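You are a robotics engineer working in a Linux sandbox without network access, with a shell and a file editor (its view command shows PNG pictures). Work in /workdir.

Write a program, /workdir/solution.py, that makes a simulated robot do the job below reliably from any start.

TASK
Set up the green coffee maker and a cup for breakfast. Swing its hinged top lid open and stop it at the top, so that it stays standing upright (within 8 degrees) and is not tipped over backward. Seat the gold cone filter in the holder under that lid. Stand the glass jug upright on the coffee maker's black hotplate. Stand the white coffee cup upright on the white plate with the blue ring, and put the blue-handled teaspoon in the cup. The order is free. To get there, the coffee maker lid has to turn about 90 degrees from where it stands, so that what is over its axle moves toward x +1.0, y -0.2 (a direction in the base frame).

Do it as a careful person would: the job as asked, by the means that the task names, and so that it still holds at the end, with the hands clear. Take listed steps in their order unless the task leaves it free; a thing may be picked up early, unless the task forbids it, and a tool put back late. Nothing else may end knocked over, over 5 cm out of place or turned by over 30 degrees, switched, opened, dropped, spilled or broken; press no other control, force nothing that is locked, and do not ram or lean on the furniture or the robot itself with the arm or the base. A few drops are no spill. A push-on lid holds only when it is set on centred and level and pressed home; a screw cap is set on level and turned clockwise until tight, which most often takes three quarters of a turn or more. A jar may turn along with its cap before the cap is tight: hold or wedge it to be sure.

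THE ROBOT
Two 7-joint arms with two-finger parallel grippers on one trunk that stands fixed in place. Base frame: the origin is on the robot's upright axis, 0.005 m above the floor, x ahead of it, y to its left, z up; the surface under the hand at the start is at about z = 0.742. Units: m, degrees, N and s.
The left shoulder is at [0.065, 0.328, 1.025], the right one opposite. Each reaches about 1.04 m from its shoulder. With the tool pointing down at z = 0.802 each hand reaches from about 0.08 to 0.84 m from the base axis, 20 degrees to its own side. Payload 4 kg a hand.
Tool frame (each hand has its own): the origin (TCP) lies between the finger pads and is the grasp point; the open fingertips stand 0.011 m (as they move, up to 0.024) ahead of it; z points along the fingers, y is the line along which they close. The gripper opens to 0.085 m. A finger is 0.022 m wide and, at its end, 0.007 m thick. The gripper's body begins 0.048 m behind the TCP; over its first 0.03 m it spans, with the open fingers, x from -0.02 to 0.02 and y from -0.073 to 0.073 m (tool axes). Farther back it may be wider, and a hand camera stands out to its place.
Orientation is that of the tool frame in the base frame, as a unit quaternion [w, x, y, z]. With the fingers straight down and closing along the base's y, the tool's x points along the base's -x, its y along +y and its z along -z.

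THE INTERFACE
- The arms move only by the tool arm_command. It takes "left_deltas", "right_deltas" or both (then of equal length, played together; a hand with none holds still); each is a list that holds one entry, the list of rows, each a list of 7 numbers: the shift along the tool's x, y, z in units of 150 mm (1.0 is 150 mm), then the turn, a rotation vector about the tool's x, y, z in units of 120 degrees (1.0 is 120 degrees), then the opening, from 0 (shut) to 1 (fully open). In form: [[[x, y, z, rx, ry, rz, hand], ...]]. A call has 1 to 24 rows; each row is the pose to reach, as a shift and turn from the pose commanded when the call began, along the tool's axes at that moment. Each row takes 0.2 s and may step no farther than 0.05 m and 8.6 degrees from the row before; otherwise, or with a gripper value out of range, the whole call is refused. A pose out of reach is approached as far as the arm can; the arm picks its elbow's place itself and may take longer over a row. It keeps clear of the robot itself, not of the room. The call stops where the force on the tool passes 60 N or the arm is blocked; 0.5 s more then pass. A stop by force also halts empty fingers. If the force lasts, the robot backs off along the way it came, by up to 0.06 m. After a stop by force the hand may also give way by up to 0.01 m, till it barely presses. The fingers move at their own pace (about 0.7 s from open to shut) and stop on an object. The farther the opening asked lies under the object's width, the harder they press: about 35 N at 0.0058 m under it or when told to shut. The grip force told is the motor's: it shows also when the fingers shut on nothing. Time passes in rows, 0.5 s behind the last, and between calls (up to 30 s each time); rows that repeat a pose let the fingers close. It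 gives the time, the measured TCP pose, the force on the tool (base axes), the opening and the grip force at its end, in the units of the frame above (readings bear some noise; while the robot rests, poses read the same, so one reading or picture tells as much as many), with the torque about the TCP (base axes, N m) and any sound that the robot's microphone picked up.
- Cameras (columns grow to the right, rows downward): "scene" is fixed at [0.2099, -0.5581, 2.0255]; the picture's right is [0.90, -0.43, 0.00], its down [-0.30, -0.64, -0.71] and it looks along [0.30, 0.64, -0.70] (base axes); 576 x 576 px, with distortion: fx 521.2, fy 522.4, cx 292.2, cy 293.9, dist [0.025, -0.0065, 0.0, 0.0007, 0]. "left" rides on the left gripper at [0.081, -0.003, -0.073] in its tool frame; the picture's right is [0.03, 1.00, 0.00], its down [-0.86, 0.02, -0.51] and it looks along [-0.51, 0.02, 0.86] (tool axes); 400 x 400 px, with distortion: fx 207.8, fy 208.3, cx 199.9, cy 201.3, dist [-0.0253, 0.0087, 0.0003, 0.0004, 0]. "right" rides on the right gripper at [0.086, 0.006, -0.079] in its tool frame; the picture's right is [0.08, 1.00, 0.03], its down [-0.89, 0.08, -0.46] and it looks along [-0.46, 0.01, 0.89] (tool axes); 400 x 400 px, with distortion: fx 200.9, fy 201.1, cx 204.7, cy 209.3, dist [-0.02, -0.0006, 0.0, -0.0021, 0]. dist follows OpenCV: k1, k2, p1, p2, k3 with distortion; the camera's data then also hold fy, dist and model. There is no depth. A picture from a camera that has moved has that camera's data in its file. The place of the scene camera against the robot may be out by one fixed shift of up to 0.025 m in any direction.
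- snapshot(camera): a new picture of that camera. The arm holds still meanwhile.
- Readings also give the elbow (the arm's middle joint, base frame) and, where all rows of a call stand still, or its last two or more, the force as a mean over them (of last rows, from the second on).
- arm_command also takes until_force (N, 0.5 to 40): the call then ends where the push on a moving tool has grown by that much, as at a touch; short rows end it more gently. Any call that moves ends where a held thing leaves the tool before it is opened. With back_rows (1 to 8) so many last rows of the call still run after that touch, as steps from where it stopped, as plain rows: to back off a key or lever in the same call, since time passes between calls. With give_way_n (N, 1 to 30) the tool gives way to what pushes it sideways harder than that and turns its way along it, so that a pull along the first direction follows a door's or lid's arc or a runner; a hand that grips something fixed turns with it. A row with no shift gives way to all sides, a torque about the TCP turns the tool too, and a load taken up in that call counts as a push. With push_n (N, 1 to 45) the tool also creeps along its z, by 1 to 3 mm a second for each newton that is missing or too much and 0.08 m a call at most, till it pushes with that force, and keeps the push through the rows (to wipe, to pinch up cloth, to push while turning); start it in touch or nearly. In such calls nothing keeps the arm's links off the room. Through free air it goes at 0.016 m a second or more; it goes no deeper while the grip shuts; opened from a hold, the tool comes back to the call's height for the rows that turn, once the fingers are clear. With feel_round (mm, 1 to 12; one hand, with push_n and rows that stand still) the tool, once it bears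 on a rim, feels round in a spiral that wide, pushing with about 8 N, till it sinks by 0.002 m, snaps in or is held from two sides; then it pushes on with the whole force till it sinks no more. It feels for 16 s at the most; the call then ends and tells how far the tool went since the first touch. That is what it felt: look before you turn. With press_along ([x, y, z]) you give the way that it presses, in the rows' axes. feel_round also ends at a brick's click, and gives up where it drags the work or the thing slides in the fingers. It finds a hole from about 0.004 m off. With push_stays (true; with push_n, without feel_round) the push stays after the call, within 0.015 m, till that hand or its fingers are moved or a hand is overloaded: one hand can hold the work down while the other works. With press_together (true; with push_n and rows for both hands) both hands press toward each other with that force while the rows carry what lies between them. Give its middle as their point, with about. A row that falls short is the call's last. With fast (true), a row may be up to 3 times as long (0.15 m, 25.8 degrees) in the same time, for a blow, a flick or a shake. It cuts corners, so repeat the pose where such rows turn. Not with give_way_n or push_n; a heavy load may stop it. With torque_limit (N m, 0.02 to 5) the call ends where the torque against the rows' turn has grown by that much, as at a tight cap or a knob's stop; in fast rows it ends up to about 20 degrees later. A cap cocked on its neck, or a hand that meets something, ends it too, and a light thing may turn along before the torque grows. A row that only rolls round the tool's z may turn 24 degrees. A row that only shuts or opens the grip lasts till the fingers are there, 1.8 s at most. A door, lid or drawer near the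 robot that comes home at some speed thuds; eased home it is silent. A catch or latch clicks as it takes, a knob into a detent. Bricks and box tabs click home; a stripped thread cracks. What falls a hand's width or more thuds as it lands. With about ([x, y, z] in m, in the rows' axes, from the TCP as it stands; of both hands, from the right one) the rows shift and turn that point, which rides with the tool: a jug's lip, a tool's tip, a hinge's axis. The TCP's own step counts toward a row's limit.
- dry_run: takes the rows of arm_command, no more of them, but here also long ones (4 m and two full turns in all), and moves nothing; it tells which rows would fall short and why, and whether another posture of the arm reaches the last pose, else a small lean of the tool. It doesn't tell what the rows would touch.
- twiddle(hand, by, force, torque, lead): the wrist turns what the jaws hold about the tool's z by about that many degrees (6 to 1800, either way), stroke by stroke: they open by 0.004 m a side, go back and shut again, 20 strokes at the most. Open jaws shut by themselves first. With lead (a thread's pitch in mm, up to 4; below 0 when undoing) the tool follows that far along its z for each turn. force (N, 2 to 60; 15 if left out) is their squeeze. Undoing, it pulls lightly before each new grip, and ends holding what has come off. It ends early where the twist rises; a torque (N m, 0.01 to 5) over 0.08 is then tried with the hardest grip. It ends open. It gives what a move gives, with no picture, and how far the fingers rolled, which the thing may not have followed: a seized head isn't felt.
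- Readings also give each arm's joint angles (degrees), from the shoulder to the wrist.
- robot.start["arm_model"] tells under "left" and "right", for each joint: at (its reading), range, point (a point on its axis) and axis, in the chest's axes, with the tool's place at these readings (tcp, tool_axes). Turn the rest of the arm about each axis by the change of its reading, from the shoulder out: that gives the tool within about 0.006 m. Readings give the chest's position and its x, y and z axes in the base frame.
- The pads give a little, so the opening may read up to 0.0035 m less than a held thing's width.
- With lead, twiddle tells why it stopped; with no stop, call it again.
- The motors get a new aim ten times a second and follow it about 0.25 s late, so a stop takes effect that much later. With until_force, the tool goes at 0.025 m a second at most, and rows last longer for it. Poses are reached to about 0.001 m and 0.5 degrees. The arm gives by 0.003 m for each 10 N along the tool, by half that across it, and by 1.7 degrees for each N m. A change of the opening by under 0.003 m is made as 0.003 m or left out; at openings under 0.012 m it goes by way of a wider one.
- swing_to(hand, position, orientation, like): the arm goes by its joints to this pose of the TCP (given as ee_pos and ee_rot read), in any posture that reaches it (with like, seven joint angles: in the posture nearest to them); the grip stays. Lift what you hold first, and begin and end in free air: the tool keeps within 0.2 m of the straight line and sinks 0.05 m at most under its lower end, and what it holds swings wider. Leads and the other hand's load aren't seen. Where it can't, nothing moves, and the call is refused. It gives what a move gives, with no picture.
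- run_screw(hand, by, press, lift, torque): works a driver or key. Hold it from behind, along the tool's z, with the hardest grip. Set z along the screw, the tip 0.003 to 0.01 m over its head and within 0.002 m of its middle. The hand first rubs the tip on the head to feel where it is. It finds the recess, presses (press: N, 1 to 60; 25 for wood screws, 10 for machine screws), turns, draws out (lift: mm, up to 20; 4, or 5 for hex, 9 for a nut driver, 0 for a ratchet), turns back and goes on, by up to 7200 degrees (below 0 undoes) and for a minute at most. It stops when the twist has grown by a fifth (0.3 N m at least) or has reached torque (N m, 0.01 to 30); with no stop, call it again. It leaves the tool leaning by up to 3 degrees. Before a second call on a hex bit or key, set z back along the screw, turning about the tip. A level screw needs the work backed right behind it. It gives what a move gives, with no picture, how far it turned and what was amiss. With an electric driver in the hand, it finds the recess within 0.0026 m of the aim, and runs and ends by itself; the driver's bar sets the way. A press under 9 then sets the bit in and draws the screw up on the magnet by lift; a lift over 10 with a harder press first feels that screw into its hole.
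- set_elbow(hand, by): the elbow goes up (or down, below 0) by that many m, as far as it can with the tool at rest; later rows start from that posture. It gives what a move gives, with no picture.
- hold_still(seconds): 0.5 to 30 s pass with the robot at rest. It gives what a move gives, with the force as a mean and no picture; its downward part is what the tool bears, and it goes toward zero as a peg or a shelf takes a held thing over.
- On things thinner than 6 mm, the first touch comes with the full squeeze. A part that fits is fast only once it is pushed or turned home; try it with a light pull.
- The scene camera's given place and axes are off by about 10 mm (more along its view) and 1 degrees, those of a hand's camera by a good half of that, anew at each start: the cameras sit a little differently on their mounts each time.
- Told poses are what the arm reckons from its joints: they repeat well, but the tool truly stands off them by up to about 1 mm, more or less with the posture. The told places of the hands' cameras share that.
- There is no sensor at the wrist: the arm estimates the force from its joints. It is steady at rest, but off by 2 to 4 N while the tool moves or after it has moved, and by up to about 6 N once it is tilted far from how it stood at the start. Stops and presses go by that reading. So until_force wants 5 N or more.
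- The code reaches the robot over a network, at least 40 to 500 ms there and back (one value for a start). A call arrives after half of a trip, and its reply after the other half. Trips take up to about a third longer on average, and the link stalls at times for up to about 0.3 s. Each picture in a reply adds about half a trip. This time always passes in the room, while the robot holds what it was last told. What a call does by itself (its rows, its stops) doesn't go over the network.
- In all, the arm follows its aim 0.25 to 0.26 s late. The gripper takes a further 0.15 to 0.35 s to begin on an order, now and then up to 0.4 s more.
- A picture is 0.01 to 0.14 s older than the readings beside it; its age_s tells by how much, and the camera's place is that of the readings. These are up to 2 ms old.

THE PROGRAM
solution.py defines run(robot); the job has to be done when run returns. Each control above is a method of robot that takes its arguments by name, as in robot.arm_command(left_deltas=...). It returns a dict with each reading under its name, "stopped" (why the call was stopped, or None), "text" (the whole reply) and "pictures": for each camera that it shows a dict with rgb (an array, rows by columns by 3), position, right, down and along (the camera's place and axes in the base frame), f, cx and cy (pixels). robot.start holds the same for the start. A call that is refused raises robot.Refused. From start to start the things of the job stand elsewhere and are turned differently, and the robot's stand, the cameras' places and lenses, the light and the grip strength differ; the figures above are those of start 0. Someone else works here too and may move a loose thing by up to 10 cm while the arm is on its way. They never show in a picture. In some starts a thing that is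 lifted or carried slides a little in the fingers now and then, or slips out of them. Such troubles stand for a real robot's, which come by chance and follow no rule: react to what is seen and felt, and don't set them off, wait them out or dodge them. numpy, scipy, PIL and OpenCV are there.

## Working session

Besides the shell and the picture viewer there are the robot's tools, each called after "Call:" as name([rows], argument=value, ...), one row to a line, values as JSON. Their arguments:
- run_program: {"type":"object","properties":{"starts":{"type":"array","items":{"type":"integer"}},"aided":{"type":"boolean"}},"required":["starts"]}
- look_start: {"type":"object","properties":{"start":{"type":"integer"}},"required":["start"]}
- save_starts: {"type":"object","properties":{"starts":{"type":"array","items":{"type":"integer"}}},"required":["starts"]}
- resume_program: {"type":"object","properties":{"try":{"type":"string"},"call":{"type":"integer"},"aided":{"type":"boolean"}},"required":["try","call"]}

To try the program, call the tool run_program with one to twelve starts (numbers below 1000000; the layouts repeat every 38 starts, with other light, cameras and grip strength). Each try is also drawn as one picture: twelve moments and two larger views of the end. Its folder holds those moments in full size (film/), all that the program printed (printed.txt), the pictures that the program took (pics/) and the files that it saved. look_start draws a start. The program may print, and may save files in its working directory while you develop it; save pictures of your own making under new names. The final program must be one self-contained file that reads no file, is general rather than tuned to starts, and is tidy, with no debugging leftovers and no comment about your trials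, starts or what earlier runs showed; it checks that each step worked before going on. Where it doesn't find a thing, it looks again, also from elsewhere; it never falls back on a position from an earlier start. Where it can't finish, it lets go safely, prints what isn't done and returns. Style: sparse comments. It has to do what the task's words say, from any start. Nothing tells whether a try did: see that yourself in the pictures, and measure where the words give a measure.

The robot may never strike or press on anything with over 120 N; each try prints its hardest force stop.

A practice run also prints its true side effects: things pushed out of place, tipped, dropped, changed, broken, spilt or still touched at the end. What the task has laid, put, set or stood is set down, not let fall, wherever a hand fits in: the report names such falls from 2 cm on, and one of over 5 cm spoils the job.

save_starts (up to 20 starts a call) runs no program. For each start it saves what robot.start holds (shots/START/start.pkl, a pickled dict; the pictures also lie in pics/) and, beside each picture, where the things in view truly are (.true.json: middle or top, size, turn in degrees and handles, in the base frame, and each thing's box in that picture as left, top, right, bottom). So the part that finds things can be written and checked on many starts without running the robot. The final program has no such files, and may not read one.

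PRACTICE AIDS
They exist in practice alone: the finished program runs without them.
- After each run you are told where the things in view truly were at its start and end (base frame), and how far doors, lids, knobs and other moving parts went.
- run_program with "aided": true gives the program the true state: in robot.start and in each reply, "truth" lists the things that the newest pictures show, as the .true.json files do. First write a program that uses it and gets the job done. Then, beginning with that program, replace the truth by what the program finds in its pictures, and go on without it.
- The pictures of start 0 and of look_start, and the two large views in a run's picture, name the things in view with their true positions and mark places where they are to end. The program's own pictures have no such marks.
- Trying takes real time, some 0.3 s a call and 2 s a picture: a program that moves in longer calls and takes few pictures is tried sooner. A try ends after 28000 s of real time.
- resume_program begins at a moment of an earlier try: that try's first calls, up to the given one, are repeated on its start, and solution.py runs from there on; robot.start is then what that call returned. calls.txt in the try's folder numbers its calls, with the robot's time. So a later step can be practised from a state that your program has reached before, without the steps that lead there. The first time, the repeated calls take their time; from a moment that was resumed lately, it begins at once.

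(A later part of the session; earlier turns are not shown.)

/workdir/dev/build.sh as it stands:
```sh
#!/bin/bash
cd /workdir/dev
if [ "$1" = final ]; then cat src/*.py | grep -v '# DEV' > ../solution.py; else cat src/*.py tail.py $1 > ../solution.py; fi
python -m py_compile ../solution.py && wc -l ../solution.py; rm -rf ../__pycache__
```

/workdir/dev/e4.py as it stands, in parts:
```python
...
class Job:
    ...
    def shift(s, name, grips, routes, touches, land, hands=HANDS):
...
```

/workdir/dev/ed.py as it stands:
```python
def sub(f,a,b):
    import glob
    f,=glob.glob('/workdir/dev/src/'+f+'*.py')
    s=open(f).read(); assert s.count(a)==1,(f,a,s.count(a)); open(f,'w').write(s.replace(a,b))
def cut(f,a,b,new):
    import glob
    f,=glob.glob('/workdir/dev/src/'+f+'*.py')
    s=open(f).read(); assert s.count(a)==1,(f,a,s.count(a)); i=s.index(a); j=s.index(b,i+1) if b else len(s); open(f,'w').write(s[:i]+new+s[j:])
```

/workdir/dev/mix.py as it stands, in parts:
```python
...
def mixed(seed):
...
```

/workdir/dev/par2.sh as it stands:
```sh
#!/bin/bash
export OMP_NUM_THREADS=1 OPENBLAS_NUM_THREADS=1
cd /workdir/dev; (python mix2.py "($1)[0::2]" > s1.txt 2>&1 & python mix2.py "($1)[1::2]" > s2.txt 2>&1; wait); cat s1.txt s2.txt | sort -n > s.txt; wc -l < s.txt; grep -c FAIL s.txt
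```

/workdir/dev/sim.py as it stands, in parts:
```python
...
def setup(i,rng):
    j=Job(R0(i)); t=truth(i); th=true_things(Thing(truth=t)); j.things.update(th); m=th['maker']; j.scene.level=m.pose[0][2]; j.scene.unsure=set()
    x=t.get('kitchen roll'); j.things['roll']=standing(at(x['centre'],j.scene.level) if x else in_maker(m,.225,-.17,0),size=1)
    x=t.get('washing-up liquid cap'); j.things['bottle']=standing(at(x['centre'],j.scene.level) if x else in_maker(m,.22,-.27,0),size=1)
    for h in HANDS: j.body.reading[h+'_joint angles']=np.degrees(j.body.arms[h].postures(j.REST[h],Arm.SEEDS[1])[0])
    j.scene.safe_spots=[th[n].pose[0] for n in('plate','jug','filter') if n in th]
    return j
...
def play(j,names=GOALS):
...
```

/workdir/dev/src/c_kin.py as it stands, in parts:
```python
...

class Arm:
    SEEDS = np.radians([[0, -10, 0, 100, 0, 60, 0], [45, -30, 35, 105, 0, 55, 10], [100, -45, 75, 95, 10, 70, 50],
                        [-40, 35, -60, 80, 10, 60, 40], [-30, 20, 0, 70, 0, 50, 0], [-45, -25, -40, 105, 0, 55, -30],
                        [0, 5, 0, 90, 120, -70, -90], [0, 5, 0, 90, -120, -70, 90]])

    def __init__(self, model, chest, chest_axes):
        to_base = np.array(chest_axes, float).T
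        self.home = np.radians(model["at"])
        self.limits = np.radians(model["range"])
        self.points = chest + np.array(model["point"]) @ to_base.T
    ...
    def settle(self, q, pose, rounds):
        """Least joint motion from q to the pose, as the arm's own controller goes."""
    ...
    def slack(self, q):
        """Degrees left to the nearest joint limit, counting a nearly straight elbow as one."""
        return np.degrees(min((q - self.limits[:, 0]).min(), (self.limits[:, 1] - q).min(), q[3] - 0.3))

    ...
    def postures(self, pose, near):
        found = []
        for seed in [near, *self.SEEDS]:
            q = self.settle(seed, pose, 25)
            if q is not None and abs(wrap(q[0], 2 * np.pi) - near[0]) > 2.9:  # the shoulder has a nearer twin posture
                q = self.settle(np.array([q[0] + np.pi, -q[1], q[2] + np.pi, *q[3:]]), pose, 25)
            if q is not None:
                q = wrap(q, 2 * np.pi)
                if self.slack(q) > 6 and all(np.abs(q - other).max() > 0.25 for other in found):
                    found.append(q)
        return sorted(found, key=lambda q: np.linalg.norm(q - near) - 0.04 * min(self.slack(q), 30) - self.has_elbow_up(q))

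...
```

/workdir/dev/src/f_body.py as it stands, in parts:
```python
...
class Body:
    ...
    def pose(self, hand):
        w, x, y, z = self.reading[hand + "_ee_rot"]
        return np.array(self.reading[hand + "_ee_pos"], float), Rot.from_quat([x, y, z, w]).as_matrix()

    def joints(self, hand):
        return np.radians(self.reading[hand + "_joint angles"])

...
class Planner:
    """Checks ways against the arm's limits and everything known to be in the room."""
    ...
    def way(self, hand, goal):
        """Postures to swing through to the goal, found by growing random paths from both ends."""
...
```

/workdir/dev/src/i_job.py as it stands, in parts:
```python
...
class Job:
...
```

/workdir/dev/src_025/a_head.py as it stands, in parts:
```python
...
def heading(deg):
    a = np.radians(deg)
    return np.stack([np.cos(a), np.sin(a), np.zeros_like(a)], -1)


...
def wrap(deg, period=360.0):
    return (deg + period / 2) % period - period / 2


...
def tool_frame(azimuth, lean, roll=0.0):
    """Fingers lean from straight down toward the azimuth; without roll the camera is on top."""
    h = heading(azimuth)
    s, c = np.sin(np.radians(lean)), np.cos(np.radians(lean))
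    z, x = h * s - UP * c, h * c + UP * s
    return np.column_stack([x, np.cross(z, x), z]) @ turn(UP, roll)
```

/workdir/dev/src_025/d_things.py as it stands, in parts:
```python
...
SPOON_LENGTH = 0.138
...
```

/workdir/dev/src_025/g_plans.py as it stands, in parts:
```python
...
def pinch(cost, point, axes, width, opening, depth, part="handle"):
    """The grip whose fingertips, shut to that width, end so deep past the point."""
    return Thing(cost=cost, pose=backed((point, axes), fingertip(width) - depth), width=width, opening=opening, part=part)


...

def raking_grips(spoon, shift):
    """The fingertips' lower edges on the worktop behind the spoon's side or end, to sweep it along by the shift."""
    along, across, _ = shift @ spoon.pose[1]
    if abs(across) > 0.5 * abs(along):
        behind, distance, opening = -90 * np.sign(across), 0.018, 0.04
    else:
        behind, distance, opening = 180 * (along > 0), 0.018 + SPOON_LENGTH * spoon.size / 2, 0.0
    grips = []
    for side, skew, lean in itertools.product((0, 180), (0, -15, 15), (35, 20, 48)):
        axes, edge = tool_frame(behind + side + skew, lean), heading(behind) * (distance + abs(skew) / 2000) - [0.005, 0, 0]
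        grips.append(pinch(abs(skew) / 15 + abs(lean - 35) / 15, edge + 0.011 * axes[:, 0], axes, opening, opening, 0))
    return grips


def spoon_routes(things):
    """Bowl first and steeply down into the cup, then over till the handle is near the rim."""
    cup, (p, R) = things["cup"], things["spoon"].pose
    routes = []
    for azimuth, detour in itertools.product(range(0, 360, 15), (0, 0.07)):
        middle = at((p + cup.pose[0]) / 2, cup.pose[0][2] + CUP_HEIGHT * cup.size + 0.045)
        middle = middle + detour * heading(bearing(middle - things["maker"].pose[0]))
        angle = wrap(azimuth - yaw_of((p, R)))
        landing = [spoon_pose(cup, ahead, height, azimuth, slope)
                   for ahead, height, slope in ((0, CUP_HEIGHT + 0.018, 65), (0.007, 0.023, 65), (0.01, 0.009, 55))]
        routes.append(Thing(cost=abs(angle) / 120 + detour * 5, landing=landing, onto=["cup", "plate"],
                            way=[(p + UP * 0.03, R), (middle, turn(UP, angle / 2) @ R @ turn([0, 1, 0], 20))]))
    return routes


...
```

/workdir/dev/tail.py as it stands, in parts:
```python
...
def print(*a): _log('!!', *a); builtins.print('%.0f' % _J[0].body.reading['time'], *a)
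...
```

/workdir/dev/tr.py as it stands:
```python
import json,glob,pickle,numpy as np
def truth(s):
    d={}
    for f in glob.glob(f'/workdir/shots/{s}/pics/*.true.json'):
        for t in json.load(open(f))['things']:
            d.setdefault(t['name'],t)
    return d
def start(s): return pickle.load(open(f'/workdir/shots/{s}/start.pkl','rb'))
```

```bash
cd /workdir/dev && export OMP_NUM_THREADS=1 OPENBLAS_NUM_THREADS=1 && python - <<'E'
from ed import *
cut('g_plans','def raking_grips','def spoon_routes','''def raking_grips(spoon, shift):
    """The fingertips' lower edges on the worktop behind the spoon's side or end, to sweep it along by the shift."""
    along, across, _ = shift @ spoon.pose[1]
    if abs(across) > 0.5 * abs(along):
        behind, distance, rakes = -90 * np.sign(across), 0.018, [(-0.005, 0.04), (-0.005, 0), (-0.04, 0), (0.02, 0)]
    else:
        behind, distance, rakes = 180 * (along > 0), 0.018 + SPOON_LENGTH * spoon.size / 2, [(-0.005, 0)]
    grips = []
    for rank, (spot, opening) in enumerate(rakes):
        skews = (0, -15, 15) if opening else (0, -15, 15, -35, 35, -60, 60)
        for side, skew, lean in itertools.product((0, 180), skews, (35, 20, 48)):
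            axes, cost = tool_frame(behind + side + skew, lean), 4 * rank + (abs(skew) + abs(lean - 35)) / 15
            edge = heading(behind) * (distance + (opening / 2 + 0.007) * np.sin(np.radians(abs(skew)))) + [spot, 0, 0]
            grips.append(pinch(cost, edge + 0.011 * axes[:, 0], axes, opening, opening, 0))
    return grips


''')
cut('c_kin','''            q = self.settle(seed, pose, 25)
''','''        return sorted(found''','''            q = self.settle(seed, pose, 25)
            if q is not None:
                q = self.settle(nearer_twin(q, near), pose, 25)
            if q is not None and self.slack(q) > 6 and all(np.abs(q - other).max() > 0.25 for other in found):
                found.append(q)
''')
sub('c_kin','''class Arm:
''','''def nearer_twin(q, near):
    """Each posture has a twin of the same shape, with the shoulder half a turn round."""
    twins = wrap(np.array([q, [q[0] + np.pi, -q[1], q[2] + np.pi, *q[3:]]]), 2 * np.pi)
    return min(twins, key=lambda twin: np.linalg.norm(twin - near))


class Arm:
''')
E
python - <<'E'
from sim import *
j=setup(0,None); print(np.degrees(j.body.arms['left'].limits).round().tolist())
E
timeout 550 ./par2.sh "range(600)"; grep FAIL s.txt | tr -d "'" | cut -c1-190; grep -E "^(61|213|259) " s.txt | cut -c1-100; grep -oE "[0-9]+s " s.txt | sort -n | uniq -c | tail -4
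```

```text
[[-175.0, 175.0], [-126.0, 126.0], [-175.0, 175.0], [2.0, 145.0], [-175.0, 175.0], [-117.0, 117.0], [-175.0, 175.0]]
600
1
310 FAIL Lr Cwl-16/25 slide Sl29/48 NO-spoon NO-spoon 5s ([0.65, 0.18], {cup: (0.03, -0.2, 134), spoon: (0.05, -0.11, -6), bottle: (0.21, -0.27, 9), roll: (0.2, -0.15, 9)})
61 ok Lr Cwr67/25 slide Sr75/48 Sr165/20 1s 
213 ok Lr Cwr97/25 slide Sl-6/48 Sr0/0 1s 
259 ok Lr Cwr48/25 slide Sl-11/48 Sr63/19 2s 
      2 3s 
      1 4s 
      2 5s 
      1 7s 
```

```bash
cd /workdir/dev && export OMP_NUM_THREADS=1 OPENBLAS_NUM_THREADS=1 && cat > t35.py <<'E'
import mix,lib
from mix import *
if sys.argv[1]=='old': lib.nearer_twin=lambda q,near: wrap(q,2*np.pi)
N=collections.Counter(); Ts=[]
def check(pl,plan):
    if plan:
        T=time.time(); N['plans']+=1
        try: N['via%d'%len(pl.way(plan.hand,plan.posture))]+=1
        except Failed: N['noway']+=1; print('  noway',plan.name,plan.hand,np.degrees(plan.posture).round())
        Ts.append(time.time()-T); N['far']+=int(np.abs(plan.posture-pl.body.joints(plan.hand))[:3].max()>2.6)
    return plan
put=Job.put
def newput(j,n):
    tr=j.transfer; j.transfer=lambda p,r:(check(j.planner,p),tr(p,r)); rk=j.rake; j.rake=lambda p:(check(j.planner,p),rk(p))
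    try: put(j,n)
    finally: j.transfer=tr; j.rake=rk
Job.put=newput; ll=Planner.lift_lid; Planner.lift_lid=lambda s: check(s,ll(s))
for seed in range(150):
    j=setup(seed,None) if seed<38 else mixed(seed); ok,out=play(j); N['fail']+=not ok
    if not ok: print(seed,' '.join(out))
print(sys.argv[1],dict(N),'max %.1f'%max(Ts))
E
(timeout 560 python t35.py old > o0.txt 2>&1 & timeout 560 python t35.py new > o1.txt 2>&1; wait); cat o0.txt o1.txt
```

```text
  noway cup left [-143.  -56.  153.   36.   38.   71.  -40.]
old {'plans': 873, 'via1': 551, 'far': 13, 'via2': 279, 'fail': 0, 'via3': 42, 'noway': 1} max 3.7
new {'plans': 874, 'via1': 573, 'far': 0, 'via2': 269, 'fail': 0, 'via3': 32} max 0.5
```

```bash
cd /workdir/dev && grep -n "nearer_twin\|held_fits\|best_of\|rakes\|lowest" src/*.py | cut -c1-140; ./build.sh; ls ../runs | tail -3
```

```text
src/c_kin.py:35:def nearer_twin(q, near):
src/c_kin.py:93:                q = self.settle(nearer_twin(q, near), pose, 25)
src/f_body.py:267:        lowest = max(self.scene.lid_angle - 4, 0)
src/f_body.py:268:        angles = [lowest - 2, *np.linspace(lowest, 89, 19)]
src/g_plans.py:106:        behind, distance, rakes = -90 * np.sign(across), 0.018, [(-0.005, 0.04), (-0.005, 0), (-0.04, 0), (0.02, 0)]
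src/g_plans.py:108:        behind, distance, rakes = 180 * (along > 0), 0.018 + SPOON_LENGTH * spoon.size / 2, [(-0.005, 0)]
src/g_plans.py:110:    for rank, (spot, opening) in enumerate(rakes):
src/h_scene.py:61:    def held_fits(self, name, grounds, grip):
src/h_scene.py:69:    def best_of(self, fits):
src/h_scene.py:87:        known, best = self.things.get(name), self.best_of(self.fits(name, self.grounds(views, name)))
src/i_job.py:173:            held = scene.best_of(scene.held_fits(plan.name, scene.grounds(views, plan.name), plan.grip))
1786 ../solution.py
027_start760337
027_start760377
027_start760417
```

Call:
run_program(starts=[760377,380374,570031,570070,570109,570148,570187,570226,570265,570269], aided=true)

```text
start 760377: the program ran to its end; ended at 353 s after 248 calls; force stops 0; side effects: none; picture: runs/028_start760377/film.png
truly, at the start (base frame, m): coffee maker lid middle [0.712, 0.168, 1.223], turned to -0.0 degrees (shut 0.0, open 100.0); coffee filter middle [0.504, -0.075, 0.964], turned -83.0 degrees; coffee jug middle [0.464, 0.298, 0.979], turned 157.0 degrees; coffee maker hotplate top [0.663, 0.167, 0.94], turned -90.0 degrees; coffee cup middle [0.645, 0.001, 0.936], turned 24.0 degrees; side plate middle [0.452, 0.104, 0.92], turned -76.0 degrees; teaspoon middle [0.761, -0.067, 0.913], turned -95.0 degrees; coffee cup1 top [0.633, -0.004, 0.913], turned 24.0 degrees; hob plus key middle [0.388, 0.468, 0.882], slid to -0.0 (shut 0.0, open 0.002); hob minus key middle [0.384, 0.518, 0.882], slid to -0.0 (shut 0.0, open 0.002); coffee maker switch middle [0.583, 0.115, 0.925], turned to -10.0 degrees (shut -10.0, open 10.0); small front ring key middle [0.378, 0.607, 0.882], slid to -0.0 (shut 0.0,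 open 0.002); oven temperature dial middle [0.318, 0.499, 0.778], turned to 0.0 degrees (shut 0.0, open 300.0); coffee maker middle [0.712, 0.168, 1.062], turned -90.0 degrees
truly, at the end (base frame, m): coffee maker lid middle [0.846, 0.168, 1.354], turned to 90.2 degrees (shut 0.0, open 100.0); coffee filter middle [0.663, 0.169, 1.156], turned -29.0 degrees; filter holder top [0.659, 0.167, 1.102], turned -90.0 degrees; coffee jug middle [0.651, 0.189, 1.009], turned 121.0 degrees; coffee maker hotplate top [0.663, 0.167, 0.94], turned -90.0 degrees; coffee cup middle [0.465, 0.109, 0.943], turned 24.0 degrees; side plate middle [0.452, 0.104, 0.92], turned -76.0 degrees; teaspoon middle [0.46, 0.131, 0.971], turned -102.0 degrees; coffee cup1 top [0.453, 0.104, 0.921], turned 24.0 degrees; hob plus key middle [0.388, 0.468, 0.882], slid to -0.0 (shut 0.0, open 0.002); hob minus key middle [0.384, 0.518, 0.882], slid to -0.0 (shut 0.0, open 0.002)
truly, parts that move: coffee maker lid turns from 0 (shut) to 100 (open) degrees: -0 at the start, -0 to 90.2 on the way, 90.2 at the end; hob plus key slides from 0 (shut) to 2 (open) mm: -0 at the start, -0 to -0 on the way, -0 at the end; hob minus key slides from 0 (shut) to 2 (open) mm: -0 at the start, -0 to -0 on the way, -0 at the end; coffee maker switch turns from -10 (shut) to 10 (open) degrees: -10 at the start, -10 to -10 on the way, -10 at the end; small front ring key slides from 0 (shut) to 2 (open) mm: -0 at the start, -0 to -0 on the way, -0 at the end; oven temperature dial turns from 0 (shut) to 300 (open) degrees: 0 at the start, 0 to 0 on the way, 0 at the end; large back ring key slides from 0 (shut) to 2 (open) mm: -0 at the start, -0 to -0 on the way, -0 at the end; tap spout turns from -20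 (shut) to 75 (open) degrees: 0 at the start, 0 to 0 on the way, 0 at the end
158 ROWS right False [ 21.  40. -40.  57. -32. -32.  60.] [ 21.  15. -12.  73. -30.   3.  62.]
186 filter: it has slipped out of the fingers
352 All done.

start 380374: the program ran to its end; ended at 303 s after 170 calls; force stops 0; side effects: none; picture: runs/028_start380374/film.png
truly, at the start (base frame, m): coffee maker lid middle [0.693, 0.096, 1.214], turned to -0.0 degrees (shut 0.0, open 100.0); coffee filter middle [0.465, -0.146, 0.954], turned -91.0 degrees; coffee jug middle [0.451, 0.221, 0.97], turned -111.0 degrees; coffee maker hotplate top [0.644, 0.098, 0.93], turned -93.0 degrees; coffee cup middle [0.73, -0.063, 0.929], turned 85.0 degrees; side plate middle [0.443, 0.024, 0.911], turned -79.0 degrees; teaspoon middle [0.616, -0.087, 0.904], turned -47.0 degrees; hob plus key middle [0.384, 0.412, 0.872], slid to -0.0 (shut 0.0, open 0.002); hob minus key middle [0.383, 0.462, 0.872], slid to -0.0 (shut 0.0, open 0.002); small front ring key middle [0.38, 0.551, 0.872], slid to -0.0 (shut 0.0, open 0.002); large back ring key middle [0.379, 0.613, 0.872], slid to -0.0 (shut 0.0, open 0.002); oven temperature dial middle [0.315, 0.446, 0.768], turned to 0.0 degrees (shut 0.0, open 300.0); coffee maker switch middle [0.562, 0.05, 0.916], turned to -10.0 degrees (shut -10.0, open 10.0); coffee maker middle [0.693, 0.096, 1.053], turned -93.0 degrees; washing-up liquid cap middle [0.785, -0.172, 1.082], turned -49.0 degrees
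truly, at the end (base frame, m): coffee maker lid middle [0.826, 0.09, 1.344], turned to 89.9 degrees (shut 0.0, open 100.0); coffee filter middle [0.641, 0.099, 1.146], turned -45.0 degrees; coffee jug middle [0.633, 0.077, 1.0], turned -122.0 degrees; coffee maker hotplate top [0.644, 0.098, 0.93], turned -93.0 degrees; coffee cup middle [0.445, 0.038, 0.938], turned 85.0 degrees; side plate middle [0.443, 0.024, 0.911], turned -79.0 degrees; teaspoon middle [0.421, 0.043, 0.968], turned -43.0 degrees; coffee cup1 top [0.444, 0.024, 0.913], turned 85.0 degrees; hob plus key middle [0.384, 0.412, 0.872], slid to -0.0 (shut 0.0, open 0.002); hob minus key middle [0.383, 0.462, 0.872], slid to -0.0 (shut 0.0, open 0.002); small front ring key middle [0.38, 0.551, 0.872], slid to -0.0 (shut 0.0, open 0.002)
truly, parts that move: coffee maker lid turns from 0 (shut) to 100 (open) degrees: -0 at the start, -0 to 89.9 on the way, 89.9 at the end; hob plus key slides from 0 (shut) to 2 (open) mm: -0 at the start, -0 to -0 on the way, -0 at the end; hob minus key slides from 0 (shut) to 2 (open) mm: -0 at the start, -0 to -0 on the way, -0 at the end; small front ring key slides from 0 (shut) to 2 (open) mm: -0 at the start, -0 to -0 on the way, -0 at the end; large back ring key slides from 0 (shut) to 2 (open) mm: -0 at the start, -0 to -0 on the way, -0 at the end; oven temperature dial turns from 0 (shut) to 300 (open) degrees: 0 at the start, 0 to 0 on the way, 0 at the end; coffee maker switch turns from -10 (shut) to 10 (open) degrees: -10 at the start, -10 to -10 on the way, -10 at the end; tap spout turns from -20 (shut) to 75 (open) degrees: 0 at the start, 0 to 0 on the way, 0 at the end
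118 ROWS right False [  0.  -8.  14. 109.  88. -88. -57.] [ 10.   5.  -9. 111.  38. -90. -22.]
121 ROWS right False [ 17.   4.  -2. 111.  38. -90. -23.] [ 23.  17. -30. 113. -11. -90.  14.]
151 ROWS right False [ 20.  33. -44.  62. -57. -45.  85.] [ 20.  10. -15.  77. -46.  -6.  78.]
302 All done.

start 570031: the program ran to its end; ended at 330 s after 224 calls; force stops 0; side effects: none; picture: runs/028_start570031/film.png
truly, at the start (base frame, m): coffee maker lid middle [0.666, 0.142, 1.212], turned to -0.0 degrees (shut 0.0, open 100.0); coffee filter middle [0.38, -0.104, 0.952], turned 174.0 degrees; coffee jug middle [0.437, 0.257, 0.968], turned -13.0 degrees; coffee maker hotplate top [0.617, 0.144, 0.928], turned -93.0 degrees; coffee cup middle [0.636, -0.038, 0.925], turned 107.0 degrees; side plate middle [0.392, 0.08, 0.908], turned -111.0 degrees; teaspoon middle [0.671, -0.144, 0.902], turned -8.0 degrees; coffee cup1 top [0.64, -0.05, 0.902], turned 107.0 degrees; hob plus key middle [0.358, 0.459, 0.87], slid to -0.0 (shut 0.0, open 0.002); hob minus key middle [0.356, 0.509, 0.87], slid to -0.0 (shut 0.0, open 0.002); coffee maker switch middle [0.535, 0.096, 0.914], turned to -10.0 degrees (shut -10.0, open 10.0); small front ring key middle [0.354, 0.598, 0.87], slid to -0.0 (shut 0.0, open 0.002); coffee maker middle [0.666, 0.142, 1.051], turned -93.0 degrees; oven temperature dial middle [0.289, 0.493, 0.766], turned to 0.0 degrees (shut 0.0, open 300.0); large back ring key middle [0.353, 0.66, 0.87], slid to -0.0 (shut 0.0, open 0.002); tap spout middle [0.749, -0.461, 0.991], turned to 0.0 degrees (shut -20.0, open 75.0)
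truly, at the end (base frame, m): coffee maker lid middle [0.798, 0.136, 1.342], turned to 89.7 degrees (shut 0.0, open 100.0); coffee filter middle [0.616, 0.145, 1.144], turned -180.0 degrees; coffee jug middle [0.606, 0.167, 0.998], turned 118.0 degrees; coffee maker hotplate top [0.617, 0.144, 0.928], turned -93.0 degrees; coffee cup middle [0.388, 0.091, 0.933], turned 116.0 degrees; side plate middle [0.392, 0.08, 0.908], turned -111.0 degrees; teaspoon middle [0.37, 0.092, 0.961], turned -26.0 degrees; coffee cup1 top [0.394, 0.079, 0.91], turned 116.0 degrees; hob plus key middle [0.358, 0.459, 0.87], slid to -0.0 (shut 0.0, open 0.002); hob minus key middle [0.356, 0.509, 0.87], slid to -0.0 (shut 0.0, open 0.002)
truly, parts that move: coffee maker lid turns from 0 (shut) to 100 (open) degrees: -0 at the start, -0 to 89.7 on the way, 89.7 at the end; hob plus key slides from 0 (shut) to 2 (open) mm: -0 at the start, -0 to -0 on the way, -0 at the end; hob minus key slides from 0 (shut) to 2 (open) mm: -0 at the start, -0 to -0 on the way, -0 at the end; coffee maker switch turns from -10 (shut) to 10 (open) degrees: -10 at the start, -10 to -10 on the way, -10 at the end; small front ring key slides from 0 (shut) to 2 (open) mm: -0 at the start, -0 to -0 on the way, -0 at the end; oven temperature dial turns from 0 (shut) to 300 (open) degrees: 0 at the start, 0 to 0 on the way, 0 at the end; large back ring key slides from 0 (shut) to 2 (open) mm: -0 at the start, -0 to -0 on the way, -0 at the end; tap spout turns from -20 (shut) to 75 (open) degrees: 0 at the start, 0 to 0 on the way, 0 at the end
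67 jug: the jug has been moved
152 ROWS left False [103. -73.  79. 111.  24.  34.  50.] [ 73. -63.  55. 110.  14.  50.  37.]
159 ROWS right False [ 45. -48.  38. 107.  -0.  65.  35.] [ 40. -23.  11. 104. -24.  23.  43.]
193 ROWS right False [ 24.  38. -54.  58. -52. -54.  90.] [ 23.  14. -21.  74. -44. -12.  82.]
245 ROWS left False [ -23.   13.  -72.   80. -134.  -67.  128.] [-10.  -4. -36.  89. -97. -21. 104.]
247 ROWS left False [ -33.   -6.  -54.   89. -101.  -17.  106.] [  3. -22.   0.  99. -59.  25.  80.]
329 All done.

start 570070: the program ran to its end; ended at 309 s after 168 calls; force stops 0; side effects: none; picture: runs/028_start570070/film.png
truly, at the start (base frame, m): coffee maker lid middle [0.693, 0.096, 1.214], turned to -0.0 degrees (shut 0.0, open 100.0); coffee filter middle [0.465, -0.146, 0.954], turned -91.0 degrees; coffee jug middle [0.451, 0.221, 0.97], turned -111.0 degrees; coffee maker hotplate top [0.644, 0.098, 0.93], turned -93.0 degrees; coffee cup middle [0.73, -0.063, 0.929], turned 85.0 degrees; side plate middle [0.443, 0.024, 0.911], turned -79.0 degrees; teaspoon middle [0.616, -0.087, 0.904], turned -47.0 degrees; coffee cup1 top [0.729, -0.077, 0.904], turned 85.0 degrees; hob plus key middle [0.384, 0.412, 0.872], slid to -0.0 (shut 0.0, open 0.002); hob minus key middle [0.383, 0.462, 0.872], slid to -0.0 (shut 0.0, open 0.002); small front ring key middle [0.38, 0.551, 0.872], slid to -0.0 (shut 0.0, open 0.002); large back ring key middle [0.379, 0.613, 0.872], slid to -0.0 (shut 0.0, open 0.002); oven temperature dial middle [0.315, 0.446, 0.768], turned to 0.0 degrees (shut 0.0, open 300.0); coffee maker switch middle [0.562, 0.05, 0.916], turned to -10.0 degrees (shut -10.0, open 10.0); small back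 ring key middle [0.377, 0.675, 0.872], slid to -0.0 (shut 0.0, open 0.002); coffee maker middle [0.693, 0.096, 1.053], turned -93.0 degrees
truly, at the end (base frame, m): coffee maker lid middle [0.826, 0.09, 1.344], turned to 89.9 degrees (shut 0.0, open 100.0); coffee filter middle [0.643, 0.098, 1.146], turned -45.0 degrees; coffee jug middle [0.626, 0.082, 1.0], turned -137.0 degrees; coffee maker hotplate top [0.644, 0.098, 0.93], turned -93.0 degrees; coffee cup middle [0.443, 0.039, 0.938], turned 89.0 degrees; side plate middle [0.443, 0.024, 0.911], turned -79.0 degrees; teaspoon middle [0.42, 0.046, 0.968], turned -34.0 degrees; coffee cup1 top [0.443, 0.025, 0.913], turned 89.0 degrees; hob plus key middle [0.384, 0.412, 0.872], slid to -0.0 (shut 0.0, open 0.002); hob minus key middle [0.383, 0.462, 0.872], slid to -0.0 (shut 0.0, open 0.002); small front ring key middle [0.38, 0.551, 0.872], slid to -0.0 (shut 0.0, open 0.002)
truly, parts that move: coffee maker lid turns from 0 (shut) to 100 (open) degrees: -0 at the start, -0 to 89.9 on the way, 89.9 at the end; hob plus key slides from 0 (shut) to 2 (open) mm: -0 at the start, -0 to -0 on the way, -0 at the end; hob minus key slides from 0 (shut) to 2 (open) mm: -0 at the start, -0 to -0 on the way, -0 at the end; small front ring key slides from 0 (shut) to 2 (open) mm: -0 at the start, -0 to -0 on the way, -0 at the end; large back ring key slides from 0 (shut) to 2 (open) mm: -0 at the start, -0 to -0 on the way, -0 at the end; oven temperature dial turns from 0 (shut) to 300 (open) degrees: 0 at the start, 0 to 0 on the way, 0 at the end; coffee maker switch turns from -10 (shut) to 10 (open) degrees: -10 at the start, -10 to -10 on the way, -10 at the end; small back ring key slides from 0 (shut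) to 2 (open) mm: -0 at the start, -0 to -0 on the way, -0 at the end
122 ROWS right True [ 56. -26.  11. 122. -13.  -1.  31.] [ 46.   2. -20. 118. -37. -46.  40.]
151 ROWS right False [ 21.  33. -43.  61. -58. -45.  85.] [ 21.  10. -15.  76. -47.  -6.  78.]
307 All done.

start 570109: the program ran to its end; ended at 300 s after 204 calls; force stops 0; side effects: none; picture: runs/028_start570109/film.png
truly, at the start (base frame, m): coffee maker lid middle [0.698, 0.102, 1.221], turned to -0.0 degrees (shut 0.0, open 100.0); coffee filter middle [0.425, -0.169, 0.962], turned 66.0 degrees; coffee jug middle [0.466, 0.219, 0.977], turned -8.0 degrees; coffee maker hotplate top [0.649, 0.101, 0.938], turned -90.0 degrees; coffee cup middle [0.691, -0.051, 0.937], turned -8.0 degrees; side plate middle [0.42, 0.043, 0.919], turned 9.0 degrees; teaspoon middle [0.645, -0.162, 0.912], turned -178.0 degrees; coffee cup1 top [0.676, -0.049, 0.912], turned -8.0 degrees; hob plus key middle [0.374, 0.403, 0.88], slid to -0.0 (shut 0.0, open 0.002); hob minus key middle [0.371, 0.453, 0.88], slid to -0.0 (shut 0.0, open 0.002); small front ring key middle [0.364, 0.542, 0.88], slid to -0.0 (shut 0.0, open 0.002); large back ring key middle [0.36, 0.603, 0.88], slid to -0.0 (shut 0.0, open 0.002); oven temperature dial middle [0.304, 0.434, 0.776], turned to 0.0 degrees (shut 0.0, open 300.0); coffee maker switch middle [0.569, 0.049, 0.923], turned to -10.0 degrees (shut -10.0, open 10.0); small back ring key middle [0.356, 0.665, 0.88], slid to -0.0 (shut 0.0, open 0.002); coffee maker middle [0.698, 0.101, 1.06], turned -90.0 degrees
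truly, at the end (base frame, m): coffee maker lid middle [0.83, 0.102, 1.352], turned to 89.5 degrees (shut 0.0, open 100.0); coffee filter middle [0.649, 0.105, 1.154], turned 60.0 degrees; coffee jug middle [0.632, 0.118, 1.007], turned 136.0 degrees; coffee maker hotplate top [0.649, 0.101, 0.938], turned -90.0 degrees; coffee cup middle [0.435, 0.042, 0.946], turned -6.0 degrees; side plate middle [0.42, 0.043, 0.919], turned 9.0 degrees; teaspoon middle [0.452, 0.041, 0.978], turned -175.0 degrees; coffee cup1 top [0.42, 0.043, 0.921], turned -6.0 degrees; hob plus key middle [0.374, 0.403, 0.88], slid to -0.0 (shut 0.0, open 0.002); hob minus key middle [0.371, 0.453, 0.88], slid to -0.0 (shut 0.0, open 0.002)
truly, parts that move: coffee maker lid turns from 0 (shut) to 100 (open) degrees: -0 at the start, -0 to 89.5 on the way, 89.5 at the end; hob plus key slides from 0 (shut) to 2 (open) mm: -0 at the start, -0 to -0 on the way, -0 at the end; hob minus key slides from 0 (shut) to 2 (open) mm: -0 at the start, -0 to -0 on the way, -0 at the end; small front ring key slides from 0 (shut) to 2 (open) mm: -0 at the start, -0 to -0 on the way, -0 at the end; large back ring key slides from 0 (shut) to 2 (open) mm: -0 at the start, -0 to -0 on the way, -0 at the end; oven temperature dial turns from 0 (shut) to 300 (open) degrees: 0 at the start, 0 to 0 on the way, 0 at the end; coffee maker switch turns from -10 (shut) to 10 (open) degrees: -10 at the start, -10 to -10 on the way, -10 at the end; small back ring key slides from 0 (shut) to 2 (open) mm: -0 at the start, -0 to -0 on the way, -0 at the end
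163 ROWS right False [ 18.  34. -48.  60. -55. -43.  87.] [ 19.  11. -18.  75. -46.  -5.  80.]
299 All done.

start 570148: the program ran to its end; ended at 315 s after 201 calls; force stops 0; side effects: none; picture: runs/028_start570148/film.png
truly, at the start (base frame, m): coffee maker lid middle [0.657, -0.001, 1.216], turned to -0.0 degrees (shut 0.0, open 100.0); coffee filter middle [0.418, -0.209, 0.957], turned 177.0 degrees; coffee jug middle [0.438, 0.146, 0.972], turned -14.0 degrees; coffee maker hotplate top [0.608, 0.006, 0.933], turned -99.0 degrees; coffee cup middle [0.629, -0.151, 0.932], turned -47.0 degrees; side plate middle [0.399, -0.032, 0.914], turned -100.0 degrees; teaspoon middle [0.617, -0.249, 0.907], turned -3.0 degrees; coffee cup1 top [0.619, -0.141, 0.907], turned -47.0 degrees; hob plus key middle [0.384, 0.347, 0.875], slid to -0.0 (shut 0.0, open 0.002); hob minus key middle [0.388, 0.397, 0.875], slid to -0.0 (shut 0.0, open 0.002); small front ring key middle [0.396, 0.485, 0.875], slid to -0.0 (shut 0.0, open 0.002); large back ring key middle [0.401, 0.547, 0.875], slid to -0.0 (shut 0.0, open 0.002); oven temperature dial middle [0.32, 0.389, 0.771], turned to 0.0 degrees (shut 0.0, open 300.0); small back ring key middle [0.406, 0.609, 0.875], slid to -0.0 (shut 0.0, open 0.002); coffee maker switch middle [0.521, -0.033, 0.918], turned to -10.0 degrees (shut -10.0, open 10.0); washing-up liquid cap middle [0.774, -0.287, 1.085], turned -95.0 degrees
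truly, at the end (base frame, m): coffee maker lid middle [0.788, -0.021, 1.346], turned to 89.9 degrees (shut 0.0, open 100.0); coffee filter middle [0.606, 0.007, 1.149], turned -180.0 degrees; filter holder top [0.604, 0.007, 1.095], turned -99.0 degrees; coffee jug middle [0.595, 0.028, 1.002], turned 127.0 degrees; coffee maker hotplate top [0.608, 0.006, 0.933], turned -99.0 degrees; coffee cup middle [0.407, -0.043, 0.941], turned -47.0 degrees; side plate middle [0.399, -0.032, 0.914], turned -100.0 degrees; teaspoon middle [0.371, -0.016, 0.972], turned -29.0 degrees; coffee cup1 top [0.398, -0.032, 0.916], turned -47.0 degrees; hob plus key middle [0.384, 0.347, 0.875], slid to -0.0 (shut 0.0, open 0.002); hob minus key middle [0.388, 0.397, 0.875], slid to -0.0 (shut 0.0, open 0.002); small front ring key middle [0.396, 0.485, 0.875], slid to -0.0 (shut 0.0, open 0.002); large back ring key middle [0.401, 0.547, 0.875], slid to -0.0 (shut 0.0, open 0.002)
truly, parts that move: coffee maker lid turns from 0 (shut) to 100 (open) degrees: -0 at the start, -0 to 89.9 on the way, 89.9 at the end; hob plus key slides from 0 (shut) to 2 (open) mm: -0 at the start, -0 to -0 on the way, -0 at the end; hob minus key slides from 0 (shut) to 2 (open) mm: -0 at the start, -0 to -0 on the way, -0 at the end; small front ring key slides from 0 (shut) to 2 (open) mm: -0 at the start, -0 to -0 on the way, -0 at the end; large back ring key slides from 0 (shut) to 2 (open) mm: -0 at the start, -0 to -0 on the way, -0 at the end; oven temperature dial turns from 0 (shut) to 300 (open) degrees: 0 at the start, 0 to 0 on the way, 0 at the end; small back ring key slides from 0 (shut) to 2 (open) mm: -0 at the start, -0 to -0 on the way, -0 at the end; coffee maker switch turns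 from -10 (shut) to 10 (open) degrees: -10 at the start, -10 to -10 on the way, -10 at the end
172 ROWS right False [ 22.  18. -25.  78. -63. -43.  72.] [ 22.   0.  -2.  88. -50.  -4.  70.]
314 All done.

start 570187: the program ran to its end; ended at 350 s after 229 calls; force stops 0; side effects: none; picture: runs/028_start570187/film.png
truly, at the start (base frame, m): coffee maker lid middle [0.712, 0.168, 1.223], turned to -0.0 degrees (shut 0.0, open 100.0); coffee filter middle [0.504, -0.075, 0.964], turned -83.0 degrees; coffee jug middle [0.464, 0.298, 0.979], turned 157.0 degrees; coffee maker hotplate top [0.663, 0.167, 0.94], turned -90.0 degrees; coffee cup middle [0.645, 0.001, 0.936], turned 24.0 degrees; side plate middle [0.452, 0.104, 0.92], turned -76.0 degrees; teaspoon middle [0.761, -0.067, 0.913], turned -95.0 degrees; coffee cup1 top [0.633, -0.004, 0.913], turned 24.0 degrees; hob plus key middle [0.388, 0.468, 0.882], slid to -0.0 (shut 0.0, open 0.002); hob minus key middle [0.384, 0.518, 0.882], slid to -0.0 (shut 0.0, open 0.002); coffee maker switch middle [0.583, 0.115, 0.925], turned to -10.0 degrees (shut -10.0, open 10.0); small front ring key middle [0.378, 0.607, 0.882], slid to -0.0 (shut 0.0, open 0.002); oven temperature dial middle [0.318, 0.499, 0.778], turned to 0.0 degrees (shut 0.0, open 300.0); large back ring key middle [0.373, 0.669, 0.882], slid to -0.0 (shut 0.0, open 0.002); coffee maker middle [0.712, 0.168, 1.062], turned -90.0 degrees
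truly, at the end (base frame, m): coffee maker lid middle [0.846, 0.168, 1.354], turned to 90.4 degrees (shut 0.0, open 100.0); coffee filter middle [0.663, 0.168, 1.156], turned -29.0 degrees; coffee jug middle [0.65, 0.19, 1.009], turned 120.0 degrees; coffee maker hotplate top [0.663, 0.167, 0.94], turned -90.0 degrees; coffee cup middle [0.464, 0.109, 0.943], turned 25.0 degrees; side plate middle [0.452, 0.104, 0.92], turned -76.0 degrees; teaspoon middle [0.459, 0.128, 0.971], turned -104.0 degrees; coffee cup1 top [0.452, 0.104, 0.921], turned 25.0 degrees
truly, parts that move: coffee maker lid turns from 0 (shut) to 100 (open) degrees: -0 at the start, -0 to 90.4 on the way, 90.4 at the end; hob plus key slides from 0 (shut) to 2 (open) mm: -0 at the start, -0 to -0 on the way, -0 at the end; hob minus key slides from 0 (shut) to 2 (open) mm: -0 at the start, -0 to -0 on the way, -0 at the end; coffee maker switch turns from -10 (shut) to 10 (open) degrees: -10 at the start, -10 to -10 on the way, -10 at the end; small front ring key slides from 0 (shut) to 2 (open) mm: -0 at the start, -0 to -0 on the way, -0 at the end; oven temperature dial turns from 0 (shut) to 300 (open) degrees: 0 at the start, 0 to 0 on the way, 0 at the end; large back ring key slides from 0 (shut) to 2 (open) mm: -0 at the start, -0 to -0 on the way, -0 at the end; tap spout turns from -20 (shut) to 75 (open) degrees: 0 at the start, 0 to 0 on the way, 0 at the end
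165 ROWS right False [ 21.  40. -40.  57. -32. -32.  61.] [ 21.  15. -12.  74. -30.   2.  62.]
349 All done.

start 570226: the program ran to its end; ended at 332 s after 223 calls; force stops 0; side effects: none; picture: runs/028_start570226/film.png
truly, at the start (base frame, m): coffee maker lid middle [0.644, 0.088, 1.216], turned to -0.0 degrees (shut 0.0, open 100.0); coffee filter middle [0.371, -0.144, 0.956], turned 81.0 degrees; coffee jug middle [0.4, 0.253, 0.972], turned -11.0 degrees; coffee maker hotplate top [0.595, 0.096, 0.932], turned -99.0 degrees; coffee cup middle [0.606, -0.068, 0.928], turned 69.0 degrees; side plate middle [0.383, 0.072, 0.912], turned -78.0 degrees; teaspoon middle [0.577, -0.177, 0.906], turned -173.0 degrees; coffee cup1 top [0.602, -0.08, 0.906], turned 69.0 degrees; hob plus key middle [0.373, 0.437, 0.875], slid to -0.0 (shut 0.0, open 0.002); hob minus key middle [0.377, 0.487, 0.875], slid to -0.0 (shut 0.0, open 0.002); small front ring key middle [0.385, 0.576, 0.875], slid to -0.0 (shut 0.0, open 0.002); tap spout middle [0.659, -0.521, 0.995], turned to 0.0 degrees (shut -20.0, open 75.0); coffee maker switch middle [0.508, 0.057, 0.918], turned to -10.0 degrees (shut -10.0, open 10.0); oven temperature dial middle [0.309, 0.479, 0.77], turned to 0.0 degrees (shut 0.0, open 300.0); large back ring key middle [0.391, 0.637, 0.875], slid to -0.0 (shut 0.0, open 0.002); coffee maker middle [0.644, 0.088, 1.055], turned -99.0 degrees
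truly, at the end (base frame, m): coffee maker lid middle [0.776, 0.067, 1.346], turned to 90.1 degrees (shut 0.0, open 100.0); coffee filter middle [0.598, 0.098, 1.148], turned 45.0 degrees; coffee jug middle [0.58, 0.116, 1.002], turned 126.0 degrees; coffee maker hotplate top [0.595, 0.096, 0.932], turned -99.0 degrees; coffee cup middle [0.387, 0.083, 0.936], turned 68.0 degrees; side plate middle [0.383, 0.072, 0.912], turned -78.0 degrees; teaspoon middle [0.408, 0.081, 0.963], turned -166.0 degrees; coffee cup1 top [0.382, 0.071, 0.914], turned 68.0 degrees; hob plus key middle [0.373, 0.437, 0.875], slid to -0.0 (shut 0.0, open 0.002); hob minus key middle [0.377, 0.487, 0.875], slid to -0.0 (shut 0.0, open 0.002); small front ring key middle [0.385, 0.576, 0.875], slid to -0.0 (shut 0.0, open 0.002); tap spout middle [0.659, -0.521, 0.995], turned to 0.0 degrees (shut -20.0, open 75.0)
truly, parts that move: coffee maker lid turns from 0 (shut) to 100 (open) degrees: -0 at the start, -0 to 90.1 on the way, 90.1 at the end; hob plus key slides from 0 (shut) to 2 (open) mm: -0 at the start, -0 to -0 on the way, -0 at the end; hob minus key slides from 0 (shut) to 2 (open) mm: -0 at the start, -0 to -0 on the way, -0 at the end; small front ring key slides from 0 (shut) to 2 (open) mm: -0 at the start, -0 to -0 on the way, -0 at the end; tap spout turns from -20 (shut) to 75 (open) degrees: 0 at the start, 0 to 0 on the way, 0 at the end; coffee maker switch turns from -10 (shut) to 10 (open) degrees: -10 at the start, -10 to -10 on the way, -10 at the end; oven temperature dial turns from 0 (shut) to 300 (open) degrees: 0 at the start, 0 to 0 on the way, 0 at the end; large back ring key slides from 0 (shut) to 2 (open) mm: -0 at the start, -0 to -0 on the way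, -0 at the end
69 jug: the jug has been moved
193 ROWS right False [ 36.  25. -22.  67. -67. -50.  81.] [ 31.   5.  -0.  80. -54. -10.  75.]
195 ROWS right False [ 16.   6. -17.  80. -59. -11.  83.] [ 25. -14.  21.  93. -40.  31.  70.]
332 All done.

start 570265: the program ran to its end; ended at 348 s after 214 calls; force stops 0; side effects: none; picture: runs/028_start570265/film.png
truly, at the start (base frame, m): coffee maker lid middle [0.684, 0.002, 1.21], turned to -0.0 degrees (shut 0.0, open 100.0); coffee filter middle [0.438, -0.211, 0.95], turned -94.0 degrees; coffee jug middle [0.448, 0.148, 0.966], turned 2.0 degrees; coffee maker hotplate top [0.635, 0.009, 0.926], turned -99.0 degrees; coffee cup middle [0.607, -0.152, 0.925], turned 12.0 degrees; side plate middle [0.441, -0.026, 0.907], turned -93.0 degrees; teaspoon middle [0.595, -0.246, 0.9], turned 5.0 degrees; hob plus key middle [0.409, 0.348, 0.868], slid to -0.0 (shut 0.0, open 0.002); hob minus key middle [0.413, 0.398, 0.868], slid to -0.0 (shut 0.0, open 0.002); small front ring key middle [0.421, 0.487, 0.868], slid to -0.0 (shut 0.0, open 0.002); large back ring key middle [0.425, 0.549, 0.868], slid to -0.0 (shut 0.0, open 0.002); oven temperature dial middle [0.345, 0.39, 0.764], turned to 0.0 degrees (shut 0.0, open 300.0); small back ring key middle [0.43, 0.611, 0.868], slid to -0.0 (shut 0.0, open 0.002); coffee maker switch middle [0.548, -0.031, 0.912], turned to -10.0 degrees (shut -10.0, open 10.0); large front ring key middle [0.435, 0.672, 0.868], slid to -0.0 (shut 0.0, open 0.002)
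truly, at the end (base frame, m): coffee maker lid middle [0.815, -0.018, 1.34], turned to 89.7 degrees (shut 0.0, open 100.0); coffee filter middle [0.635, 0.008, 1.142], turned -44.0 degrees; coffee jug middle [0.62, 0.029, 0.996], turned 127.0 degrees; coffee maker hotplate top [0.635, 0.009, 0.926], turned -99.0 degrees; coffee cup middle [0.455, -0.023, 0.933], turned 12.0 degrees; side plate middle [0.441, -0.026, 0.907], turned -93.0 degrees; teaspoon middle [0.421, -0.006, 0.963], turned -44.0 degrees; coffee cup1 top [0.442, -0.026, 0.909], turned 12.0 degrees; hob plus key middle [0.409, 0.348, 0.868], slid to -0.0 (shut 0.0, open 0.002); hob minus key middle [0.413, 0.398, 0.868], slid to -0.0 (shut 0.0, open 0.002)
truly, parts that move: coffee maker lid turns from 0 (shut) to 100 (open) degrees: -0 at the start, -0 to 89.7 on the way, 89.7 at the end; hob plus key slides from 0 (shut) to 2 (open) mm: -0 at the start, -0 to -0 on the way, -0 at the end; hob minus key slides from 0 (shut) to 2 (open) mm: -0 at the start, -0 to -0 on the way, -0 at the end; small front ring key slides from 0 (shut) to 2 (open) mm: -0 at the start, -0 to -0 on the way, -0 at the end; large back ring key slides from 0 (shut) to 2 (open) mm: -0 at the start, -0 to -0 on the way, -0 at the end; oven temperature dial turns from 0 (shut) to 300 (open) degrees: 0 at the start, 0 to 0 on the way, 0 at the end; small back ring key slides from 0 (shut) to 2 (open) mm: -0 at the start, -0 to -0 on the way, -0 at the end; coffee maker switch turns from -10 (shut) to 10 (open) degrees: -10 at the start, -10 to -10 on the way, -10 at the end
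178 ROWS right False [ 35.  19.  -3.  76. -64. -35.  67.] [ 30.   1.  12.  86. -51.   1.  66.]
194 filter: the filter has been moved
347 All done.

start 570269: the program ran to its end; ended at 354 s after 232 calls; force stops 0; side effects: none; picture: runs/028_start570269/film.png
truly, at the start (base frame, m): coffee maker lid middle [0.71, 0.128, 1.211], turned to -0.0 degrees (shut 0.0, open 100.0); coffee filter middle [0.454, -0.135, 0.952], turned -86.0 degrees; coffee jug middle [0.426, 0.259, 0.968], turned 18.0 degrees; coffee maker hotplate top [0.661, 0.13, 0.928], turned -93.0 degrees; coffee cup middle [0.673, -0.113, 0.927], turned -75.0 degrees; side plate middle [0.452, 0.071, 0.909], turned -97.0 degrees; teaspoon middle [0.773, -0.112, 0.902], turned -70.0 degrees; coffee cup1 top [0.669, -0.099, 0.902], turned -75.0 degrees; hob plus key middle [0.405, 0.448, 0.87], slid to -0.0 (shut 0.0, open 0.002); hob minus key middle [0.404, 0.498, 0.87], slid to -0.0 (shut 0.0, open 0.002); small front ring key middle [0.403, 0.587, 0.87], slid to -0.0 (shut 0.0, open 0.002); coffee maker switch middle [0.578, 0.083, 0.914], turned to -10.0 degrees (shut -10.0, open 10.0); oven temperature dial middle [0.337, 0.483, 0.766], turned to 0.0 degrees (shut 0.0, open 300.0); large back ring key middle [0.402, 0.649, 0.87], slid to -0.0 (shut 0.0, open 0.002); coffee maker middle [0.709, 0.127, 1.051], turned -93.0 degrees
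truly, at the end (base frame, m): coffee maker lid middle [0.841, 0.12, 1.342], turned to 89.5 degrees (shut 0.0, open 100.0); coffee filter middle [0.661, 0.131, 1.144], turned -45.0 degrees; coffee jug middle [0.648, 0.153, 0.998], turned 117.0 degrees; coffee maker hotplate top [0.661, 0.13, 0.928], turned -93.0 degrees; coffee cup middle [0.456, 0.057, 0.936], turned -75.0 degrees; side plate middle [0.452, 0.071, 0.909], turned -97.0 degrees; teaspoon middle [0.425, 0.086, 0.967], turned -23.0 degrees; coffee cup1 top [0.452, 0.071, 0.911], turned -75.0 degrees; hob plus key middle [0.405, 0.448, 0.87], slid to -0.0 (shut 0.0, open 0.002); hob minus key middle [0.404, 0.498, 0.87], slid to -0.0 (shut 0.0, open 0.002)
truly, parts that move: coffee maker lid turns from 0 (shut) to 100 (open) degrees: -0 at the start, -0 to 89.5 on the way, 89.5 at the end; hob plus key slides from 0 (shut) to 2 (open) mm: -0 at the start, -0 to -0 on the way, -0 at the end; hob minus key slides from 0 (shut) to 2 (open) mm: -0 at the start, -0 to -0 on the way, -0 at the end; small front ring key slides from 0 (shut) to 2 (open) mm: -0 at the start, -0 to -0 on the way, -0 at the end; coffee maker switch turns from -10 (shut) to 10 (open) degrees: -10 at the start, -10 to -10 on the way, -10 at the end; oven temperature dial turns from 0 (shut) to 300 (open) degrees: 0 at the start, 0 to 0 on the way, 0 at the end; large back ring key slides from 0 (shut) to 2 (open) mm: -0 at the start, -0 to -0 on the way, -0 at the end; tap spout turns from -20 (shut) to 75 (open) degrees: 0 at the start, 0 to 0 on the way, 0 at the end
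132 ROWS left False [108. -70.  88. 104.   7.  34.  69.] [ 76. -62.  59. 106.   7.  50.  46.]
174 ROWS right False [ 27.  38. -42.  52. -58. -48.  90.] [ 25.  14. -14.  70. -47.  -8.  82.]
176 ROWS right False [  8.  17. -39.  70. -60. -13. 103.] [ 23. -10.  15.  88. -37.  32.  73.]
353 All done.
```

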